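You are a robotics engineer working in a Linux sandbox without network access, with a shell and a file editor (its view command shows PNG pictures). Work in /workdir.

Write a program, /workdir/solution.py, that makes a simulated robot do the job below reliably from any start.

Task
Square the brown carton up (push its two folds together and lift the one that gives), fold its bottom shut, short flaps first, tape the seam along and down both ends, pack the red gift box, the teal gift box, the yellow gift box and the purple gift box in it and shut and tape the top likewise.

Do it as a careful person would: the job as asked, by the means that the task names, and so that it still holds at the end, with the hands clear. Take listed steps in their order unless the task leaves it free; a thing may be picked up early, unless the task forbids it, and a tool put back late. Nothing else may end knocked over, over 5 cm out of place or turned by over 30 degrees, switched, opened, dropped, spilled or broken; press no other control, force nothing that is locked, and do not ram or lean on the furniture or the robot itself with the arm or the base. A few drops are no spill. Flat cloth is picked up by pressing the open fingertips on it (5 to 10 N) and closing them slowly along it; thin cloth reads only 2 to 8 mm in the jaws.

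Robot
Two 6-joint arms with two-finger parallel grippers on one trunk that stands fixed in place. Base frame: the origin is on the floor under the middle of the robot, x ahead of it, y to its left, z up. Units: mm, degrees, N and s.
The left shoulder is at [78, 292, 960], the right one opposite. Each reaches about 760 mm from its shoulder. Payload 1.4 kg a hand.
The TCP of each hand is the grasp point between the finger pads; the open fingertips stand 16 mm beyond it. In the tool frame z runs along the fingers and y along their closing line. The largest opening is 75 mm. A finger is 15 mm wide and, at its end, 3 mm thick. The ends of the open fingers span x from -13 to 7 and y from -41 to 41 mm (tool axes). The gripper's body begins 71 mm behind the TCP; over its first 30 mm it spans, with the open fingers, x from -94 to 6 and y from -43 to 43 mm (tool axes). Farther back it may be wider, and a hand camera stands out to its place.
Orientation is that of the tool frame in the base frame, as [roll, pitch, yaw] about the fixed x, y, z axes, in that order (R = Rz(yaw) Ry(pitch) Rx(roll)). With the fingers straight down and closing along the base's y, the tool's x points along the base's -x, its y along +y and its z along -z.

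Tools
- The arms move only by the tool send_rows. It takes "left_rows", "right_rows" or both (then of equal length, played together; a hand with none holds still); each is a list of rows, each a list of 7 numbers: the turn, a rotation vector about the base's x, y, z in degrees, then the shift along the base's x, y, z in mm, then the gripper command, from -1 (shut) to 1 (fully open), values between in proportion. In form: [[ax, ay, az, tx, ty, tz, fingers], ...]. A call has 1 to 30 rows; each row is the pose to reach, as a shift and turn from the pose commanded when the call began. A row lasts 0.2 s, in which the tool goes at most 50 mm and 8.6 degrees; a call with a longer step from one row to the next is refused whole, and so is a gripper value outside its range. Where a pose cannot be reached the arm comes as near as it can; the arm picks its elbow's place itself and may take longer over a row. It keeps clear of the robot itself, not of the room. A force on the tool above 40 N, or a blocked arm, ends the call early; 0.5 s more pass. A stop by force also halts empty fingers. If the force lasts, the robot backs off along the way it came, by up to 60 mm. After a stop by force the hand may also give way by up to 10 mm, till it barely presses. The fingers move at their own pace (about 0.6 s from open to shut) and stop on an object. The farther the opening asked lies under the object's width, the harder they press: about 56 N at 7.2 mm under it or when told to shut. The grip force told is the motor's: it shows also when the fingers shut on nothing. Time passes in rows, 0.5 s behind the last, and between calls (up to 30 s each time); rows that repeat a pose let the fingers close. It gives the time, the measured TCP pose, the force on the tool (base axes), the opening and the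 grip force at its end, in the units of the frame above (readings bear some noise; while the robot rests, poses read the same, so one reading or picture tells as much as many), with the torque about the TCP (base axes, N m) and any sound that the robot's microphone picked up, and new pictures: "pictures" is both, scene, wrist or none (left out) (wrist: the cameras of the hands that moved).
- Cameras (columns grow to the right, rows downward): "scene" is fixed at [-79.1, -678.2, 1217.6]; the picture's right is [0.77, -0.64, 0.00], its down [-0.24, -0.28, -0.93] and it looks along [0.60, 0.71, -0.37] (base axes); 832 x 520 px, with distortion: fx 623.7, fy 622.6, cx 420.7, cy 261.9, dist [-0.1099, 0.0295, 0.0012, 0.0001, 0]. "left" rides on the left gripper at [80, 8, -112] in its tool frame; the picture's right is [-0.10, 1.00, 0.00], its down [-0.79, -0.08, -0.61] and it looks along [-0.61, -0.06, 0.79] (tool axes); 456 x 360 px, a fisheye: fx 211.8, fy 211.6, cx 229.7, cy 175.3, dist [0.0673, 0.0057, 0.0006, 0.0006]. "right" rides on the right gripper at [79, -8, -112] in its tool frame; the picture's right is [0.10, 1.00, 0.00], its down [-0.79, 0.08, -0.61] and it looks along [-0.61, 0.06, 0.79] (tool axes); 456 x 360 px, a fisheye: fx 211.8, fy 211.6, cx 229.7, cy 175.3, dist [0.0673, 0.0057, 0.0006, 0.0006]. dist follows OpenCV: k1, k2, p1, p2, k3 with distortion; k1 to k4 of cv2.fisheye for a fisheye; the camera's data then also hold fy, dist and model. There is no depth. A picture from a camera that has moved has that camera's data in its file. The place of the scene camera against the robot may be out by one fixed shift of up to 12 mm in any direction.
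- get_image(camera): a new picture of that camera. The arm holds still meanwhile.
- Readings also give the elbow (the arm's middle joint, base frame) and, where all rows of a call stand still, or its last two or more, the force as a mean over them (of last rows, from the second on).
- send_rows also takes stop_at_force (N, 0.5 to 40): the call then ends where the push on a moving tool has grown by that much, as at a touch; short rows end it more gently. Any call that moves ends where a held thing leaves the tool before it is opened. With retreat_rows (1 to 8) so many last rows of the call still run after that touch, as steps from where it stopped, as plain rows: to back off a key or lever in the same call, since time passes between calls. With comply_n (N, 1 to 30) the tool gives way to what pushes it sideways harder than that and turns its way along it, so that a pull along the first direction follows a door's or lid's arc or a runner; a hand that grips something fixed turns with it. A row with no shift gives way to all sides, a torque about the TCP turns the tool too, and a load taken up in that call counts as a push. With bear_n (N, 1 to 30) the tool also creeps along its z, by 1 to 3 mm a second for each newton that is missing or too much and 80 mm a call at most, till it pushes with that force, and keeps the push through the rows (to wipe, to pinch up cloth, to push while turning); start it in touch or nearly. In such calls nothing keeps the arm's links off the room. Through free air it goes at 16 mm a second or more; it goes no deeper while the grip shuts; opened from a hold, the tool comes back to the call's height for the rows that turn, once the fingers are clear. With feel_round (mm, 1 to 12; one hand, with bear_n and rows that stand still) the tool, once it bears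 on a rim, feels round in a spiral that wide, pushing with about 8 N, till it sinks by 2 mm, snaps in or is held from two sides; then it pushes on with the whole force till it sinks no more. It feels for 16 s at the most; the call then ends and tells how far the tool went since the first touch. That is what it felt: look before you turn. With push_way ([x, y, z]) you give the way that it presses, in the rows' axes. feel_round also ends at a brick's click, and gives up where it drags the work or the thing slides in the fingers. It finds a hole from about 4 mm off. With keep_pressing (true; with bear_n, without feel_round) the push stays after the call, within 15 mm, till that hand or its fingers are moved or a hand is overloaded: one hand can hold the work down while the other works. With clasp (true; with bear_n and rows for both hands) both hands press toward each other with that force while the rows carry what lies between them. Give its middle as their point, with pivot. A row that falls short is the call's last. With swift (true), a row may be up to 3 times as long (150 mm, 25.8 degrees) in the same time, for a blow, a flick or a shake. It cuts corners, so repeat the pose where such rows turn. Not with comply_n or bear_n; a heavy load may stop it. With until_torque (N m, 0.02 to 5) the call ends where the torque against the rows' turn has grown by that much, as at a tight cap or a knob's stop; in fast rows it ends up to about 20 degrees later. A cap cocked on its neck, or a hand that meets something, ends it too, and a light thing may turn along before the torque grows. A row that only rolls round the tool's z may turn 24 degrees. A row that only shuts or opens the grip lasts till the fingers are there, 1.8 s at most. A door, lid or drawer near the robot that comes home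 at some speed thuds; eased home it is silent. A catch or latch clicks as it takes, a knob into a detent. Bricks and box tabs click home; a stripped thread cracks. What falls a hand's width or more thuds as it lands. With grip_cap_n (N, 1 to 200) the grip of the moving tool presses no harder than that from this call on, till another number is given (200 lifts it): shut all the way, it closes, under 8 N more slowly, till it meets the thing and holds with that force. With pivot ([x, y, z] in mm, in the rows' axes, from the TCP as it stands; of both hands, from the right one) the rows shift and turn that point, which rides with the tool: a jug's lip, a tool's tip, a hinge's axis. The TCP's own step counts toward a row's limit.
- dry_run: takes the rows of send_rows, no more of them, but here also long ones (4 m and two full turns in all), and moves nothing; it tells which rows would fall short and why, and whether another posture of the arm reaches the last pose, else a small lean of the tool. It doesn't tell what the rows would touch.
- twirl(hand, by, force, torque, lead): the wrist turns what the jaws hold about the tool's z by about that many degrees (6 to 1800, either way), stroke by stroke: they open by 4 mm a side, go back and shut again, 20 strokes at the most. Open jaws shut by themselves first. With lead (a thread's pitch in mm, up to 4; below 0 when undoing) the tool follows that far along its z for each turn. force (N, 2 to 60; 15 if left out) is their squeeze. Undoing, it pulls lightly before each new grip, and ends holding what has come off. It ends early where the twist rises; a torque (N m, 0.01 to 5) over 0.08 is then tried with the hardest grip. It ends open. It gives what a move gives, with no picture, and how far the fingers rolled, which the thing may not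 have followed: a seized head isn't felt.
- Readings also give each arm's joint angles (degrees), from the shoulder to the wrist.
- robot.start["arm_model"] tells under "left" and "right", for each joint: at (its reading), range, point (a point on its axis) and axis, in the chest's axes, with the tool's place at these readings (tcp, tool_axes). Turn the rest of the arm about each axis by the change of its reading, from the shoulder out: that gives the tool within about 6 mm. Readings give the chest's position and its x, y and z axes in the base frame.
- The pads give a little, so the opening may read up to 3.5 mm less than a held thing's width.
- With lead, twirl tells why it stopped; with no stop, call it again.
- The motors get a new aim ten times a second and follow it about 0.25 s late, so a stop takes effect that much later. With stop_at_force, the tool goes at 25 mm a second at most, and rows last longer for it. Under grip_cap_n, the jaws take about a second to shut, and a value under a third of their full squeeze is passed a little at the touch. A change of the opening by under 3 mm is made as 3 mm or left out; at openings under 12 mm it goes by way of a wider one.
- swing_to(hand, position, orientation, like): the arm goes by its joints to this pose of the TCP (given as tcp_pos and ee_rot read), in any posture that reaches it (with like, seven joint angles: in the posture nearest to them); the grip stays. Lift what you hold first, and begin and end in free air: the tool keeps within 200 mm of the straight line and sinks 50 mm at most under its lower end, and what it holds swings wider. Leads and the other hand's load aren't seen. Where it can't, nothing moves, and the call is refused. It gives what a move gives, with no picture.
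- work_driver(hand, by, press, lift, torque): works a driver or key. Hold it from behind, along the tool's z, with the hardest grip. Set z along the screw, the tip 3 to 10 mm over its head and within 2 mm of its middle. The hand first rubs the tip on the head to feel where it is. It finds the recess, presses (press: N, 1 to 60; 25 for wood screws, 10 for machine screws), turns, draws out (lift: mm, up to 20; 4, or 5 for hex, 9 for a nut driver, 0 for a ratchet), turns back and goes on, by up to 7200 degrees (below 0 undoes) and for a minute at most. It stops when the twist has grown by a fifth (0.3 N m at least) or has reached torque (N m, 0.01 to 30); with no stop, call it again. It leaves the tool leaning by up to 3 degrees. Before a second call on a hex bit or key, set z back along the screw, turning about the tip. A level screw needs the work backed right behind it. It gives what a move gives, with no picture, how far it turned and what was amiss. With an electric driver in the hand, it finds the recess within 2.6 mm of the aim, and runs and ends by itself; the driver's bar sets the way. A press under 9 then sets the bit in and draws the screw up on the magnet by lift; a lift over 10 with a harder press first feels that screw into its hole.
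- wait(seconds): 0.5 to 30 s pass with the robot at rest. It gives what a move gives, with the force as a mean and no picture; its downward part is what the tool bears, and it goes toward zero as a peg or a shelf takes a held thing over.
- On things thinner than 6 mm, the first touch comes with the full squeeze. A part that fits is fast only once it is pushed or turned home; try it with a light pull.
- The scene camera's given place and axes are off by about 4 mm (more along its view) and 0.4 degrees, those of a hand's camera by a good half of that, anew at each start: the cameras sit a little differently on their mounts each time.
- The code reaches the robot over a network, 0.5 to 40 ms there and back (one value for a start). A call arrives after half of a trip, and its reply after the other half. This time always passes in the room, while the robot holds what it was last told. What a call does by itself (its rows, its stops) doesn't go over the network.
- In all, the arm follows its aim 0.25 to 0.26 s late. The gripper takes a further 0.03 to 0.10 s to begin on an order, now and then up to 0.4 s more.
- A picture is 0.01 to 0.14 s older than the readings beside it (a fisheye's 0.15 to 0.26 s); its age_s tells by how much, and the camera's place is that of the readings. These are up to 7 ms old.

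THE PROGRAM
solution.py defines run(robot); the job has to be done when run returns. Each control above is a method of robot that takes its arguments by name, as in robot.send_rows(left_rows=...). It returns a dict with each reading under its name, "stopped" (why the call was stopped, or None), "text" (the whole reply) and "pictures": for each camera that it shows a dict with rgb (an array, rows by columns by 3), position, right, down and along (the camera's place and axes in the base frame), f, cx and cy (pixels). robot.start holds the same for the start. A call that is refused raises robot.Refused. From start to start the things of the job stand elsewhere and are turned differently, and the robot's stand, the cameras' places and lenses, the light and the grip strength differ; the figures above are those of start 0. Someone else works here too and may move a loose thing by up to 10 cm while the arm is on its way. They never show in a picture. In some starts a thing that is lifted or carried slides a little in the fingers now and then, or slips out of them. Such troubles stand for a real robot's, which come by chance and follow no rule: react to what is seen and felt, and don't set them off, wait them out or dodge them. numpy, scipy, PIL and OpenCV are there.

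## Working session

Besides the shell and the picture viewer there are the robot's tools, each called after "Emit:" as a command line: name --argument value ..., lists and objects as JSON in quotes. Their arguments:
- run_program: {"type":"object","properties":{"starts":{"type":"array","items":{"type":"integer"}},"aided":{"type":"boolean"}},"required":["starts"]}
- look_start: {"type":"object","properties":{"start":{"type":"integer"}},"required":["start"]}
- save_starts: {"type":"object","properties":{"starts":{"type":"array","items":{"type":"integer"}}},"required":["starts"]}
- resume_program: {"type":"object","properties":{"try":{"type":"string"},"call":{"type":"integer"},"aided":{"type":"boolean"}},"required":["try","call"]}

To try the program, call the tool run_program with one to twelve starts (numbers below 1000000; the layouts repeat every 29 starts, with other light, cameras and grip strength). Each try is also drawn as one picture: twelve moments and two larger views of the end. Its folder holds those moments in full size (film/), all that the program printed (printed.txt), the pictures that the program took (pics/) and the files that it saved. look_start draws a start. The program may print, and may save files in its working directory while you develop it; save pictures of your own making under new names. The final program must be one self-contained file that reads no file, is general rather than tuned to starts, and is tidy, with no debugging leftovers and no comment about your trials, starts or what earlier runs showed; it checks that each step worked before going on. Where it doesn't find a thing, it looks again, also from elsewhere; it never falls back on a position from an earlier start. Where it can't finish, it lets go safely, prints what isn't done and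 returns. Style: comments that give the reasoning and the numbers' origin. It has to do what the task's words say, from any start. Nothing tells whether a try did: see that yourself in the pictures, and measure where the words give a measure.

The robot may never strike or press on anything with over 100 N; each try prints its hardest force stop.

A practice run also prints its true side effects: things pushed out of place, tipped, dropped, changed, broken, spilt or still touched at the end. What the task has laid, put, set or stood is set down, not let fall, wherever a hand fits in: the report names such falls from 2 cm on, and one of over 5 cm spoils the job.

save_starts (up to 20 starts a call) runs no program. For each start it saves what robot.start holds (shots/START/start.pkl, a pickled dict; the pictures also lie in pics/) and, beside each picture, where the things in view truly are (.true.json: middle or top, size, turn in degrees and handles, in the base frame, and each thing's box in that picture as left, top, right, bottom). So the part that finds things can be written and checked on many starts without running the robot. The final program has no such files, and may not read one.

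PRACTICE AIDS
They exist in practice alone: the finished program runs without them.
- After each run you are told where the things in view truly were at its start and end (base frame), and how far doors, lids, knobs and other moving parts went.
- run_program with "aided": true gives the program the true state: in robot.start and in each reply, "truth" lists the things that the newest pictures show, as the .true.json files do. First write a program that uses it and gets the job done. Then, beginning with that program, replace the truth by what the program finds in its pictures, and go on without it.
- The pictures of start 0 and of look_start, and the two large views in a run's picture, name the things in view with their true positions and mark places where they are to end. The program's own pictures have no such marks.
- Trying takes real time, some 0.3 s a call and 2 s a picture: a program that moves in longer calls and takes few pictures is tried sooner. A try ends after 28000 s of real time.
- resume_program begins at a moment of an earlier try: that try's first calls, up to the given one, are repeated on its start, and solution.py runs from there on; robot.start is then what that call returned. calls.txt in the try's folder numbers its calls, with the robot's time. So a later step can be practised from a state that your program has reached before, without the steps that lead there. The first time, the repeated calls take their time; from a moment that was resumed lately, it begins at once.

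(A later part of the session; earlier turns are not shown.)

```bash
cd /workdir; sed -n 540,820p src/f_steps.py
```

```text
                raise Trouble("a short flap is stuck")
        arms.wait(9)  # a crease keeps more of its bend when it is held
        arms.relax()
        arms.go(together([ways(share, out) for share, out in ((0.8, 4), (0.6, 10), (0.45, 36))]))
        self.box = box.but(flaps=(*[SPRUNG * folds[h] + 2 for h in SIDE], 0, 0))

    def pinching_end(self, sign):
        """Chooses the left hand's pinch on a long flap's end; returns a function for its ways, and how far it can fold."""
        box, first = self.box, self.box.flaps[SIDES.index((LONG, sign))]
        plate = Block(PLATE.centre, PLATE.axes, 2 * PLATE.half - 30)  # dry_run lets the wrist come nearer to it than to the other arm
        beside = [b for b in self.around() if b is not PLATE] + [plate, box.panel(LONG, -sign, box.flaps[SIDES.index((LONG, -sign))])]
        others = beside + box.blocks((1, LONG, sign))

        def place(fold, out):
            """The hand comes aslant from above, since its camera hangs low over the plate."""
            return flap_frame(box, sign, END_AT[0] - out, fold, END_AT[1] + 0.45 * out)

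        def ranking(most):
            moments = ((first, 55, 40), (first, 0, 40), (25, 0, 4), (SPRUNG * most, 0, 26),
                       (SPRUNG * most, 45, 26), (most - 12, 0, 4), (most, 0, 4))
            stops = [Stop(*place(fold, out), beside if fold > 55 else others, others, opening) for fold, out, opening in moments]
            return self.arms["left"].rank(stops, lambda G: (G[..., 2, 2] + 0.3) ** 2 * 20 + (FOLDED[0] - most) / 2, END_PINCHES, ZERO)

        best = merged({most: ranking(most) for most in FOLDED})
        note('end', sign, best.cost[0], best.room[0], best.variant[0], np.degrees(np.arcsin(-best.R[0][2, 2])))  # DEV
        if best.room[0] < -3:
            raise Trouble("the left hand finds no room at the flap's end")

        def way(fold=first, out=0, opening=None, press=0):
            p, F = place(fold, out)
            return Way(p, F @ best.R[0], opening, -press * Z, ZERO)

        return way, best.variant[0]

    def roll_in(self, sign, way, most, midway=None):
        """Pinch a long flap's left end and roll it in; midway() is called when it keeps the short flaps down.

        A push on the flap would slide the light carton: so the hand bends the crease by turning,
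        and presses only down, which keeps the carton from tipping."""
        arms, box, k = self.arms, self.box, SIDES.index((LONG, sign))
        folded = lambda fold: box.but(flaps=(90, 90, *box.flaps[2:k], fold, *box.flaps[k + 1:]))
        arms.settle({"left": way(out=40)})
        arms.go({"left": way()}, pace=10, learn=0.6)
        self.maybe += [box, folded(25)]
        arms.grip({"left": way()}, ON_FLAP[0], 200)
        for folds in (box.flaps[k], 20, LOCKING), np.linspace(LOCKING, most, 5):
            arms.go({"left": [way(max(fold, box.flaps[k]), press=5) for fold in folds]}, pace=8)
            self.eyes.peek()  # DEV
            if norm(arms.at("left") - arms.way["left"].at) > 20:
                raise Trouble("a long flap is stuck")
            midway = midway and midway()
        arms.wait(9)
        arms.go({"left": [way(fold) for fold in np.linspace(most, SPRUNG * most, 4)]}, pace=10)
        arms.go({"left": way(SPRUNG * most, opening=26)}, dwell=3)
        arms.go({"left": way(SPRUNG * most, out=45)})
        self.box = folded(SPRUNG * most)

    def fold_long(self, sign):
        way, most = self.pinching_end(sign)
        self.travel(right=ASIDE["right"])
        self.approach(left=way(out=55, opening=40))
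        self.roll_in(sign, way, most)

    def fold_bottom_short(self):
        """Bent in by 145 degrees, the short flaps spring back to level."""
        self.fold_short({"left": 145, "right": 145})

    def fold_top(self):
        """The gifts stop the left flap just past level, so the right hand holds it down until the far flap is over it."""
        if self.box.flaps[0] < 45 or self.box.flaps[1] < 75:
            self.fold_short({"left": 97, "right": 145})
        arms, box, (pinch, most) = self.arms, self.box, self.pinching_end(1)
        passing = arms.along("left", [pinch(0, opening=40), pinch(LOCKING, opening=4)])
        others, swept = self.around() + box.blocks((1, SHORT, -1)), [box.panel(LONG, 1, LOCKING * f) for f in (0.4, 0.7, 1)]

        def place(n, fold, out):
            hinge, outward, normal = box.flap(SHORT, -1, fold)
            return hinge + PUSH_AT * outward + out * normal + n * box.N, normal

        def ranking(n):
            stops = [Stop(place(n, fold, out)[0], blocks=others + swept * (fold > 90), near=[box.panel(SHORT, -1, fold)])
                     for fold, out in ((55, 30), (55, 4), (99, 4), (99, 45))]
            return arms["right"].rank(stops, lambda G: angle(G[..., 2], -Z) ** 2 / 200, other=passing, want=18)

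        best = merged({n: ranking(n) for n in (-24, -12, 0)})
        note('hold', best.cost[0], best.room[0], best.variant[0], (box.axes.T @ best.R[0]).T[[0, 2]].round(2).tolist())  # DEV

        def hold(fold, out=2, effort=0):
            p, normal = place(best.variant[0], fold, out)
            return Way(p, best.R[0], 0, -effort * normal)

        def let_off():
            arms.relax("right")
            arms.go({"right": [hold(90), hold(90, 90)]})
            arms.travel({"right": ASIDE["right"]}, self.around() + [box.hull(FLAP)])

        self.maybe += [box]
        self.approach(right=hold(box.flaps[0], 30), left=pinch(out=55, opening=40))
        arms.go({"right": hold(box.flaps[0], 18)}, learn=0.8)
        arms.go({"right": [hold(between(box.flaps[0], 94, f), effort=5 * f) for f in (0, 0.3, 0.6, 1)]},
                pace=8, learn=0.6, free={"right": Z})
        self.eyes.peek()  # DEV
        if box.local(arms.at("right"))[2] > 12:
            raise Trouble("a short flap is stuck")
        self.roll_in(1, pinch, most, let_off)

    # -------- taping

    def grip_gun(self, grip):
        """Returns the gun's place."""
        arms, eyes = self.arms, self.eyes
        self.travel(right=on_gun(eyes.places["gun"], grip, 75, 56), left=ASIDE["left"])
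        arms.settle({"right": on_gun(eyes.close_look("right", "gun", self.box), grip, 45)})
        place = eyes.close_look("right", "gun", self.box)
        self.home = self.home or place
        arms.settle({"right": on_gun(place, grip)}, pace=12)
        self.eyes.peek('right')  # DEV
        arms.grip({"right": on_gun(place, grip)}, *ON_HANDLE)
        return place

    def leave_gun(self, place, grip):
        arms = self.arms
        arms.held["right"], self.eyes.places["gun"] = NOTHING, place
        self.carried.pop("right", None)
        arms.go({"right": on_gun(place, grip, -3)}, pace=4)
        arms.go({"right": on_gun(place, grip, 0, 52)}, dwell=3)
        arms.relax()
        arms.go({"right": on_gun(place, grip, 70)})

    def slide_gun(self, goal):
        """Slide and turn the lying gun to a place on its board, or as far toward it as one grip reaches."""
        def moments(start, side, lean, roll, share):
            """The jaws roll the gun as they shut, and the hand rights it on the way."""
            yaw = goal.yaw + wrap(start.yaw - goal.yaw)
            return [(Place(between(start.foot, goal.foot, f * share), between(yaw, goal.yaw, f * share)),
                     gun_grip(side, lean, roll * (1 - f))) for f in np.linspace(0, 1, 7)]

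        least = np.inf
        for cost, *move in GUN_MOVES:
            if cost < least:
                margin = self.gun_margins(moments(self.eyes.places["gun"], *move)).min()
                cost += shortfall(margin, 12) + 10 * shortfall(margin, 2)
                if cost < least:
                    least, best = cost, move
        note('slide', float(least), best, self.gun_margins(moments(self.eyes.places["gun"], *best)), self.eyes.places["gun"])  # DEV
        start = self.grip_gun(gun_grip(*best[:3]))
        path = moments(start, *best)
        up, bearing = (40, GUN_WEIGHT) if best[2] or start.foot[2] < ON_BOARD else (0, 2.5)  # lifted, it clears the board's edge
        self.arms.go({"right": [on_gun(*moment, up)._replace(force=bearing * Z) for moment in path]}, pace=9)
        self.eyes.peek('right') if up else 0  # DEV
        self.leave_gun(self.eyes.ground(path[-1][0]), path[-1][1])

    def return_gun(self):
        if self.home and "gun" in self.eyes.places:
            self.slide_gun(self.home)

    def gun_margins(self, moments):
        """How far the arm is from its limits and from the carton, on the gun and over it, for each (place, grip)."""
        arm, ways = self.arms["right"], [on_gun(*moment, up) for moment in moments for up in (0, 75)]
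        q, margins = arm.inverse(np.array([way.at for way in ways]), np.array([way.R for way in ways]))
        return np.minimum(margins, clearance(arm.body(q, 56), self.box.blocks())).reshape(-1, 2).min(1)

    def gun_station(self):
        """Where the gun must lie for the working grip, which the last joint can't turn to as the gun is found."""
        gun = self.home or self.eyes.places["gun"]
        backs, yaws = np.array(list(product(range(0, 141, 20), range(10, 81, 3)))).T
        moments = [(Place(gun.foot - back * yawed(gun.yaw)[:, 0], yaw), WORKING_GRIP) for back, yaw in zip(backs, yaws)]
        return moments[np.argmin(shortfall(self.gun_margins(moments), 9) + backs / 20 + yaws / 10)][0]

    def hold_gun(self, place, grip):
        p, R = grip
        balls = np.c_[(GUN_BALLS[:, :3] - p) @ R, GUN_BALLS[:, 3]]
        self.arms.held["right"] = Held(self.arms.width("right"), balls, (GUN_CENTRE - p) @ R, GUN_WEIGHT)
        self.carried["right"] = "gun", place, grip

    def gun_has_slid(self):
        """Whether the roller is off its place in the working grip by more than the picture may err (12 mm) and the arm makes up for.

        If so, the new grip is noted."""
        grip = self.eyes.gun_in_hand(WORKING_GRIP)
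        slid = grip is not None and norm(grip[0] @ grip[1] - WORKING_GRIP[0] @ WORKING_GRIP[1]) > 20
        note('roller', grip and grip[0] @ grip[1] - WORKING_GRIP[0] @ WORKING_GRIP[1])  # DEV
        if slid:
            self.hold_gun(self.carried["right"][1], grip)
        return slid

    def take_gun(self, station):
        """Wherever it is taken from, it will be put down at the station."""
        place = self.grip_gun(WORKING_GRIP)
        del self.eyes.places["gun"]
        self.hold_gun(station, WORKING_GRIP)
        self.arms.go({"right": [on_gun(place, WORKING_GRIP, up) for up in (15, 75)]}, pace=10)

    def put_gun(self):
        arms = self.arms
        for _ in range(2):  # level in the hand, it may turn under its weight on the way
            self.gun_has_slid()
            _, place, grip = self.carried["right"]
            self.travel(pace=26, right=on_gun(place, grip, 75))
        arms.go({"right": on_gun(place, grip, 25)}, learn=0.8)
        arms.go({"right": on_gun(place, grip, 8)}, pace=8, learn=0.8)
        arms.go({"right": on_gun(place, grip)}, pace=4)
        self.leave_gun(place, grip)

    def gun(self, u, a, tilt, force=ZERO):
        """The gun with its roller on the seam's line, its handle leaning by `tilt` to the left."""
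        U, (grip_at, grip) = self.box.U, WORKING_GRIP
        axes = np.array([U * sind(tilt) - Z * cosd(tilt), Z * sind(tilt) + U * cosd(tilt), -self.box.N]).T
        return Way(self.box.point(u, 0, a), axes @ grip, None, force, -grip_at @ grip)

    def far_lean(self):
        """The gun's tilt on the left wall: under 45 degrees the blade cuts, and too far over the hand meets the robot's plate."""
        room = lambda tilt: clearance(self.arms.body("right", self.arms.solve("right", self.gun(-ON_WALL - 5, -52, tilt))[0]), ROOM)
        return max([tilt for tilt in range(52, 63, 2) if room(tilt) > 0] + [52])

    def round_edge(self):
        """The gun's ways round the top's left edge. It leans farther there, so that the hand passes under the left elbow."""
        U, lean = self.box.U, self.far_lean()
        return [self.gun(u, a, lean + more, -pull * U - push * Z)
                for u, a, more, pull, push in ((-105, ON_TOP, 10, 1, 5), (-ON_WALL, ON_TOP - 6, 13, 1, 2.5), (-ON_WALL - 10, -10, 7, 0, 1))]

    def line_up(self):
        """The gun may have turned in the fingers, and beside the seam it lays no tape."""
        arms, (grip_at, grip) = self.arms, WORKING_GRIP
        p, R = arms.pose("right")
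        axes = R @ grip.T
        offset = self.eyes.band_offset(p - axes @ grip_at, axes, self.box)
        if abs(offset) > 12:  # 4 degrees: the roller would bear on one end
            raise Trouble("the gun has slid in the fingers")
        arms.nudge["right"] = arms.nudge["right"] + 0.8 * offset * axes[:, 2]

    def follow(self, sign):
        """The roller on an end wall shows how far the carton has slid."""
        slid = self.box.local(self.arms.at("right"))[0] - sign * ON_WALL
        note('slid', slid)  # DEV
        self.box = self.box.but(centre=self.box.centre + self.box.U * slid)

    def tape_on(self):
        """Roll the gun up the right wall and along the seam; returns the sounds from the seam."""
        arms, U, gun = self.arms, self.box.U, self.gun

        # The left hand's two fingertips hold the two long flaps down, and the carton against the
        # roller. The steeper the hand, the harder it can press and the better its pads grip.
        def hold(a, opening, force=ZERO, pitch=None):
            return Way(self.box.point(-50, 0, a), frame(U * cosd(pitch or steepest) - Z * sind(pitch or steepest), -U), opening, force)

        steepest = max([p for p in range(40, 86, 3) if all(arms.solve("left", hold(a, 0, pitch=p))[1] > 9 for a in (0, 75))] + [40])
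        note('holder', steepest)  # DEV
        self.travel(pace=26, right=gun(ON_WALL + 40, -20, -3))
        if self.gun_has_slid():
            raise Trouble("the gun has slid in the fingers")
        self.approach(left=hold(75, 75))
        self.line_up()
        self.maybe = [self.box, self.box.but(flaps=(90,) * 4)]
        arms.settle({"left": hold(58, 75), "right": gun(ON_WALL + 18, -40, -3)})
        arms.go({"left": [hold(38, 70, -4 * Z), hold(24, 58, -9 * Z), hold(10, 50, -11 * Z)]},  # the jaws follow the flaps' edges
                pace=8, learn=0.5, free={"left": Z}, slack=26)
        pressing, both = hold(6, 50, -17 * Z), {"left": Z, "right": U}
        arms.go({"left": pressing, "right": gun(ON_WALL, -40, -3, -U)}, pace=6, learn=0.6, free=both, slack=26)
        self.eyes.peek()  # DEV

        # The tape sticks from 2 N on, and the joints' friction may take 4 N. The left hand bears part of that push.
        self.tied = True
        arms.listen()
        arms.go({"left": pressing._replace(force=pressing.force + 2.5 * U), "right": gun(ON_WALL, -40, -3, -6.5 * U)},
                pace=6, learn=0.6, free=both, slack=26)
        arms.go({"right": gun(ON_WALL, -18, -3, 1.5 * Z - 6.5 * U)}, pace=6, learn=0.4, free={"right": U})
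        self.eyes.peek()  # DEV
        self.follow(1)
        if "rip" not in arms.listen():
            self.tied = False
            raise Trouble("the tape doesn't stick")

        # Pressed down before it is well over the edge, the roller would roll back.
        arms.go({"right": [gun(ON_WALL, -2, -3, 1.5 * Z - 6 * U), gun(ON_WALL - 4, ON_TOP + 2, 0, Z - 1.5 * U),
                           gun(ON_WALL - 26, ON_TOP + 3, 0, -U)]}, pace=6)
        arms.go({"right": [gun(ON_WALL - 28, ON_TOP, 0, -U - 7 * Z), gun(70, ON_TOP, 0, -U - 9 * Z)]}, pace=7, learn=0.6, free={"right": Z})
        arms.go({"right": gun(45, ON_TOP, 0, -U - 9 * Z)}, pace=7, learn=0.6, free={"right": Z})
        self.eyes.peek()  # DEV

        # The tape holds the flaps now. The left hand makes way, and presses beside the seam.
```

```bash
cd /workdir; cat src/e_eyes.py
```

```text
# ---------------------------------------------------------------- finding the things

PARK = {"left": Way(np.array([250, 230, 990.0]), DOWN, 75), "right": Way(np.array([250, -110, 990.0]), DOWN, 75)}
ASIDE = {"left": Way(np.array([240, 335, 985.0]), DOWN), "right": Way(np.array([250, -360, 990.0]), DOWN)}

# Postures from which the hand's camera sees the middle of the table. They lie as far apart in
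# every joint as can be, so that the pictures tell the joints' offsets apart.
SURVEY = {"left": [(59, -18, 124, 50, 118, -30), (23, 27, 87, 29, 85, -105), (21, 37, 56, 79, 84, -107), (62, 71, 29, 71, 160, -98),
                   (63, 29, 107, -8, 109, 108), (8, 25, 124, -25, 32, 104), (-6, 62, 51, 77, 15, 70), (-8, -6, 129, 34, 25, 82)],
          "right": [(-10, -12, 110, 70, 85, -20), (-34, -11, 114, 64, 69, -109), (-23, 39, 64, 76, 72, -80), (45, 42, 84, 36, 159, -99),
                    (65, 35, 72, 79, 135, -95), (51, -15, 129, 44, 115, 105), (14, 25, 102, 41, 52, 97), (-32, 44, 95, 23, 10, 104)]}
# Where things may be that haven't been seen: up to 100 mm over the table, and higher at its back.
UNSEEN = [Block((700, 0, TABLE), np.eye(3), (1000, 3000, 200)), Block((800, -130, 860), np.eye(3), (330, 700, 260))]
BOARDS = {"gift": (200, 200), "tape": (329, 159)}


# The shapes as pictures show them: the dark rims of flat things are lost in their shadows, and a gift's edges are rounded.

def flat_shape(x, y, yaw):
    return Carton.lying(x, y, yaw, FLAT).faces()


def gift_shape(x, y, yaw, z, tipped):
    return gift_blocks(Place(np.array([x, y, z]), yaw, tipped), GIFT - 1.4)


def red_parts(origin, axes):
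    """Of the gun: the hub's disc, as six crossed strips, and the handle."""
    hub = [Block(origin + axes @ (ROLL + [0, 1.5, 24.5]), axes @ yawed(a), (75.5, 20.2, 1)) for a in range(0, 180, 30)]
    return hub + [Block(origin + axes @ [-229, 32, -2], axes, (126, 19, 30))]


def gun_shape(x, y, yaw, z, _):
    return red_parts(*gun_frame(Place(np.array([x, y, z]), yaw)))


def loose_thing(name, place):
    """A gift or the gun, to be fitted."""
    shape, colour = (gun_shape, "red") if name == "gun" else (gift_shape, name)
    return Thing(shape, colour, (*place.foot[:2], place.yaw, place.foot[2], place.tipped), (15, 15, 10, 0, 0))


def place_of(thing):
    x, y, yaw, z, tipped = thing.pose.value
    return Place(np.array([x, y, z]), yaw, tipped)


def card_shape(x, y, yaw):
    """The card with the instructions: an A3 sheet that leans back."""
    axes = yawed(yaw) @ about(1, 30)
    return [Block(np.array([x, y, TABLE + 5]) + axes[:, 2] * 148.5, axes, (3, 420, 297))]


def board_shape(name):
    return lambda x, y, yaw: [Block((x, y, ON_BOARD - 0.75), yawed(yaw), (*BOARDS[name], 1.5))]


def board_block(name, x, y, yaw):
    return Block((x, y, TABLE + 4), yawed(yaw), (*BOARDS[name], 8))


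def facing(views, x, y, span, count=4):
    """The pictures that show this part of the table best."""
    spots = np.array([(x + a * span[0], y + b * span[1], TABLE + 40) for a in np.linspace(-1, 1, 7) for b in np.linspace(-1, 1, 7)])
    return sorted(views, key=lambda v: -(sample(v.usable, v.project(spots)) * v.lens["f"] ** 0.5 / norm(spots - v.position)).sum())[:count]


def locate(views, thing, tries, others=(), free=()):
    """Seeks a thing in ever wider (span, turns, step) until it is found."""
    start = thing.pose.value.copy()
    for span, turns, step in tries:
        thing.pose = Guess(start, thing.pose.spread)
        search(facing(views, *start[:2], span), thing, span, turns, step)
        refine(facing(views, *thing.pose.value[:2], (50, 50), 5), [thing], [thing.pose, *free], others)
        note('  locate', thing.colour, thing.pose.value, round(100 * thing.fit), thing.seen)  # DEV
        if thing.found():
            return True
    return False


class Eyes:
    """Knows where the things are."""

    def __init__(self, robot, arms):
        self.robot, self.arms = robot, arms
        pictures = robot.start["pictures"]
        self.cameras = {h: Camera(pictures[h], arms[h], TOLD[h].forward(arms.reading(h))) for h in SIDE}
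        self.cameras["scene"] = Camera(pictures["scene"])
        self.places = {}  # of the gun and the gifts, while they are on the table
        self.missing = set()  # those of them that have been dropped, or were not where they should be
        self.boards, self.card, self.edge = {}, [], None  # what else is on the table, and the x of its front edge
        self.views = []  # of the last look at the carton

    def blocks(self, but_for=None):
        loose = [(gun_blocks if name == "gun" else gift_blocks)(place) for name, place in self.places.items() if name != but_for]
        return sum(loose, [*self.boards.values(), *self.card])

    def take(self, name, of_held=False):
        arms, camera = self.arms, self.cameras[name]
        picture, joints = self.robot.get_image(camera=name)["pictures"][name], None
        if camera.arm:  # the picture's own pose is newer than the last readings
            position, axes = told_pose(picture)
            R = axes @ camera.axes.T
            since = TOLD[name].inverse(position - R @ camera.position, R)[0] - arms.reading(name)
            joints = arms.joints(name) - arms[name].offset.value + since
        taken(self, name, picture, joints)  # DEV
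        balls = np.vstack([arms.body(h) if h == name and not of_held else arms[h].body(arms.joints(h), arms.width(h)) for h in SIDE])
        return View(camera, picture, joints, balls[balls[:, 2] < ALOFT] + [0, 0, 0, 3])

    def tour(self, blocks):
        """Pictures from those of the survey's postures that the blocks leave free; the first and the last are the fixed camera's."""
        arms = self.arms
        arms.travel(PARK, blocks)
        views = [self.take(name) for name in ("scene", "right", "left")]
        for h in SIDE:
            for q in np.array(SURVEY[h], float):
                if clearance(arms.body(h, q, 75), blocks) > 10:
                    arms.travel({h: Way(*arms[h].forward(q), 75, point=ZERO), OTHER[h]: ASIDE[OTHER[h]]}, blocks)
                    views.append(self.take(h))
        arms.travel(PARK, blocks)
        return views + [self.take("scene")]

    def survey(self):
        """Calibrates arms and cameras on the flat carton, then finds everything else; returns the carton."""
        missing = ["flat carton"]
        for _ in range(3):
            views = self.tour(ROOM + UNSEEN)
            flat = Thing(flat_shape, "brown", (480, -110, -60))
            if not any(locate([v], flat, [((150, 170), range(-88, 90, 4), 10)], free=[v.camera.error]) for v in views[:3]):
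                continue
            after = Thing(flat_shape, "brown", flat.pose.value)
            refine(views[-1:], [after], [after.pose])
            if after.found() and norm(after.pose.value - flat.pose.value) < 4 or not after.sought:  # nobody has moved it meanwhile
                missing = self.study(views[:-1], flat)
                if not missing:
                    return Carton.lying(*flat.pose.value, FLAT)
        raise Trouble("not to be seen: " + ", ".join(missing))

    def study(self, views, flat):
        """Returns the names of the things that it doesn't find."""
        calibration = [g for camera in self.cameras.values() for g in camera.guesses()] + [v.stray for v in views]
        for doubt in 1, 0.3:
            for view in views[1:]:
                align(view, [flat], doubt)
            refine(views, [flat], [flat.pose, *calibration], reaches=(8, 6, 4))

        # Each search starts on the side of the table where the thing is laid out, and then widens.
        left, right = Place(np.array([500, 150, ON_BOARD]), 0), Place(np.array([580, -480, ON_BOARD]), 0)
        things = {name: loose_thing(name, right if name == "gun" else left) for name in (*GIFTS, "gun")}
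        for span, name in product([(200, 180), (200, 180), (260, 600)], GIFTS):  # the second time it is known which gift hides which
            if not things[name].found():
                others = [b for other in GIFTS if other != name and things[other].fit > 0.25 for b in things[other].blocks()]
                things[name] = loose_thing(name, left)
                locate(views, things[name], [(span, range(0, 90, 18), 7)], others)
        locate(views, things["gun"], [((180, 150), range(-24, 25, 6), 8), ((260, 300), range(-180, 180, 8), 8)])
        if not all(t.found() for t in things.values()):
            return [name for name, t in things.items() if not t.found()]
        x, y, yaw = things["gun"].pose.value[:3]
        things["tape"] = Thing(board_shape("tape"), "brown", (x - 36 * cosd(yaw), y - 36 * sind(yaw), yaw))
        things["gift"] = Thing(board_shape("gift"), "brown", (*np.mean([things[name].pose.value[:2] for name in GIFTS], 0), 0))
        things["card"] = Thing(card_shape, "white", (780, -130, 0))
        gun = gun_blocks(place_of(things["gun"]))
        tall = gun + [b for name in GIFTS for b in things[name].blocks()]
        locate(views, things["tape"], [((40, 40), range(-12, 13, 4), 8), ((130, 130), range(-32, 33, 4), 8)], tall)
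        locate(views, things["gift"], [((60, 60), range(0, 90, 5), 8), ((160, 160), range(0, 90, 5), 8)], tall)
        locate(views, things["card"], [((170, 240), range(-24, 25, 4), 12)], tall)

        sharp = [flat] + [things[name] for name in (*GIFTS, *BOARDS)]
        refine(views, sharp, [t.pose for t in sharp] + calibration, gun, (5, 3, 3))
        refine(views, [things["gun"]], [things["gun"].pose], reaches=(4, 3))
        # A low fixed camera sees the boards' rims, which mislead it: so it is fitted once more without them.
        refine(views[:1], [flat] + [things[name] for name in (*GIFTS, "gun")], [views[0].camera.error], reaches=(14, 10, 6, 3))
        self.places = {name: place_of(things[name]) for name in (*GIFTS, "gun")}
        self.boards = {name: board_block(name, *things[name].pose.value) for name in BOARDS}
        self.card = things["card"].blocks()
        self.edge = self.table_edge(views, flat)
        report(self, views, flat, things)  # DEV
        return []

    def table_edge(self, views, flat):
        """The front edge runs along y, where the table's grey ends most sharply."""
        x, y = np.meshgrid(np.arange(520, 180, -4.0), np.arange(-700, 380, 8.0), indexing="ij")
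        spots = np.stack([x, y, np.full_like(x, TABLE)], -1)
        bare = clearance(dots(spots)[:, :, None], self.blocks() + flat.blocks()) > 12
        weights = [sample(v.usable, v.project(spots)) * bare for v in views]
        grey = sum(w * v.colour("grey", v.project(spots)) for v, w in zip(views, weights)).sum(1) / (sum(weights).sum(1) + 1e-6)
        return x[np.convolve(grey, [-1] * 4 + [1] * 4, "valid").argmax() + 4, 0] + 2

    def ground(self, place):
        """The place at the height of what is under it."""
        x, y, _ = place.foot
        on_board = clearance(np.array([(x, y, TABLE + 4, 0)]), self.boards.values()) < 0
        return place._replace(foot=np.array([x, y, ON_BOARD if on_board else TABLE]))

    def carton_thing(self, box, spread):
        return Thing(lambda *pose: box.posed(*pose).faces(), "brown", box.pose(), spread)

    def find_carton(self, views, guesses):
        """The guess that fits best, put where the pictures show it; the first guess is the likeliest."""
        best = (0, None)
        for attempt in ((28, 28), range(-9, 10, 3), 7), ((150, 150), range(-88, 90, 6), 10):
            for k, guess in enumerate(guesses):
                thing = self.carton_thing(guess, (15, 15, 8, *guess.looseness()))
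                locate(views, thing, [attempt], self.blocks(), [v.stray for v in views])
                best = max(best, (thing.fit * (thing.seen > 40) - 0.04 * (k > 0), guess.posed(*thing.pose.value)), key=lambda b: b[0])
            if best[0] > 0.7:
                break
        seen(self, best, views)  # DEV
        return best[1] if best[0] > 0.5 else None

    def find_loose(self, views, name, box):
        """Sees whether a gift or the gun is in its place, or else near it. What is hidden is taken to be there still."""
        place, others, missing = self.places[name], box.blocks() + self.blocks(name), name in self.missing

        def fitted(thing):
            near = facing(views, *thing.pose.value[:2], (50, 50), 6)
            refine(near, [thing], [thing.pose] + [v.stray for v in near], others, (6, 3))
            return thing

        best = fitted(loose_thing(name, place))
        note('check', name, best.pose.value - best.pose.mean, round(100 * best.fit), best.seen)  # DEV
        if missing or best.fit < 0.5 and best.sought > 25:
            # The old place has the benefit of the doubt, and so has a gift that stands.
            shapes = [(0, range(-180, 180, 6), 0)] if name == "gun" else [(0, range(-45, 45, 15), 0), (90, range(-90, 90, 15), 0.15)]
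            bar = best.fit + (0.05 if missing else 0.25)
            for tipped, turns, handicap in shapes if missing else shapes[:1]:
                thing = loose_thing(name, place._replace(tipped=tipped))
                locate(views, thing, [((150, 150), turns, 6), ((300, 300), turns, 8)][:1 + missing], others)
                thing.pose.value[3] = thing.pose.mean[3] = self.ground(place_of(thing)).foot[2]
                if fitted(thing).found() and thing.fit - handicap > bar:
                    best, bar = thing, thing.fit - handicap
            note('FOUND', name, best.pose.value, round(100 * best.fit), best.seen)  # DEV
        if best.found() and (missing or best.fit > 0.6 and apart(*place[:2], *place_of(best)[:2]) > 18):
            self.places[name] = place_of(best)
            self.missing.discard(name)

    def look(self, guesses):
        """Finds the carton and sees to the other things: from where the hands are, and from all round if one is missing."""
        views = self.views = [self.take(name) for name in ("scene", "right", "left")]
        box = self.find_carton(views, guesses)
        if not box or self.missing:
            views = self.tour(ROOM + UNSEEN + self.blocks() + [guess.hull(FLAP) for guess in ([box] if box else guesses)])
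            box = box or self.find_carton(views, guesses)
        if not box:
            raise Trouble("the carton is not to be seen")
        for name in self.places:
            self.find_loose(views, name, box)
        if self.missing:
            raise Trouble("not to be seen: " + ", ".join(self.missing))
        return box

    def close_look(self, h, name, box):
        """The place of a gift or the gun as the hand over it sees it."""
        thing = loose_thing(name, self.places[name])
        refine([self.take(h)], [thing], [thing.pose], box.blocks() + self.blocks(name))
        note('close', name, thing.pose.value - thing.pose.mean, round(100 * thing.fit), thing.seen, thing.sought)  # DEV
        draw(f'close{CALL[0]}.png', 1, 1.5)  # DEV
        if thing.sought > 15:
            if thing.fit < 0.4 or norm(thing.pose.value - thing.pose.mean) > 18:
                self.missing.add(name)
                raise Trouble(f"not where it was: {name}")
            self.places[name] = place_of(thing)
        return self.places[name]

    def sight(self, hands, box):
        """A close look at the carton, which corrects these hands' places against it."""
        views = self.views = [self.take(h) for h in hands]
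        for view in views:
            view.stray.spread[:] = np.repeat([0.25, 3.5], 3)
        thing = self.carton_thing(box, (0, 0, 0.5, *np.divide(box.looseness(), 4)))
        refine(views, [thing], [thing.pose] + [v.stray for v in views], self.blocks(), (8, 5, 3))
        note('sight', *[v.stray.value[3:] for v in views], round(100 * thing.fit), thing.seen)  # DEV
        draw(f'sight{CALL[0]}.png', len(views), 1.5)  # DEV
        if thing.sought > 30 and thing.fit < 0.5:
            raise Trouble("the carton is not where it was")
        for h, view in zip(hands, views):
            self.arms.nudge[h] = view.stray.value[3:]

    def gun_in_hand(self, grip):
        """What has become of this grip, if the hand's camera sees it: the gun can slide between the pads, and its weight can turn it."""
        view = self.take("right", of_held=True)
        p, R = self.arms["right"].forward(view.joints + self.arms["right"].offset.value)
        slid = lambda x, y, z, pivot: (grip[0] + [x, y, z], about(1, -pivot) @ grip[1])

        def shape(*pose):
            at, axes = slid(*pose)
            return red_parts(p - R @ axes.T @ at, R @ axes.T)

        def score(pose):
            points, normals = rim(view, shape(*pose))
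            return view.contrast("hub", points - 5 * normals, points + 5 * normals) if len(points) else 0

        gun = Thing(shape, "hub", max(product(range(-24, 25, 8), [0], range(0, 33, 8), range(-6, 49, 6)), key=score), (8, 2, 8, 6))
        refine([view], [gun], [gun.pose], reaches=(12, 8, 5, 3, 3))
        note('in hand', gun.pose.value, round(100 * gun.fit), gun.seen)  # DEV
        draw(f'hand{CALL[0]}.png', 1, 1.5)  # DEV
        return slid(*gun.pose.value) if gun.found() and gun.fit > 0.6 else None

    def band_offset(self, origin, axes, box):
        """How far along its axis the held gun's roller is from where it is thought to be.

        The last sight, along the seam, shows the band of tape that runs from the roller to the roll."""
        def shape(offset, skew):
            turned = axes @ about(1, skew)
            return [Block(origin + axes[:, 2] * offset - turned[:, 0] * 70, turned, (130, 16, 48))]

        band = Thing(shape, "tape", (0, 0), (10, 3))
        refine(self.views, [band], [band.pose], box.blocks(), (12, 8, 4, 3))
        note('band', band.pose.value, round(100 * band.fit), band.seen)  # DEV
        return band.pose.value[0] * (band.seen > 10)

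    def slot_is_empty(self, h, name, top, box):
        """Whether this hand's camera has a clear view of where the gift's top should be, and doesn't see its colour there."""
        view = self.take(h)
        spots = np.array([top + box.axes @ [u, n, 0] for u, n in product(range(-24, 25, 6), repeat=2)])
        uv, rays = view.project(spots), spots - view.position
        clear = sample(view.usable, uv) * (hits(view.position, unit(rays), box.blocks()) > norm(rays))
        note('inside', name, 100 * clear.mean(), 100 * clear @ view.colour(name, uv) / (clear.sum() + 1e-6))  # DEV
        return clear.mean() > 0.5 and clear @ view.colour(name, uv) < 0.05 * clear.sum()

    def seam_is_bare(self, box):
        """Whether the last look shows most of the seam without tape, which is twice as far from grey as the card beside it."""
        spots = np.array([[box.point(u, n, 6) for n in (-10, 10, -50, 50)] for u in range(-96, 97, 32)])
        best = np.zeros(len(spots))
        for view in self.views:
            chroma, usable = (sample(image, view.project(spots)) for image in (view.chroma, view.usable))
            best = np.maximum(best, chroma[:, :2].sum(1) / (chroma[:, 2:].sum(1) + 1e-6) * (usable.min(1) > 0.9))
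        note('tape', best)  # DEV
        return ((0 < best) & (best < 1.15)).sum() > 4
```

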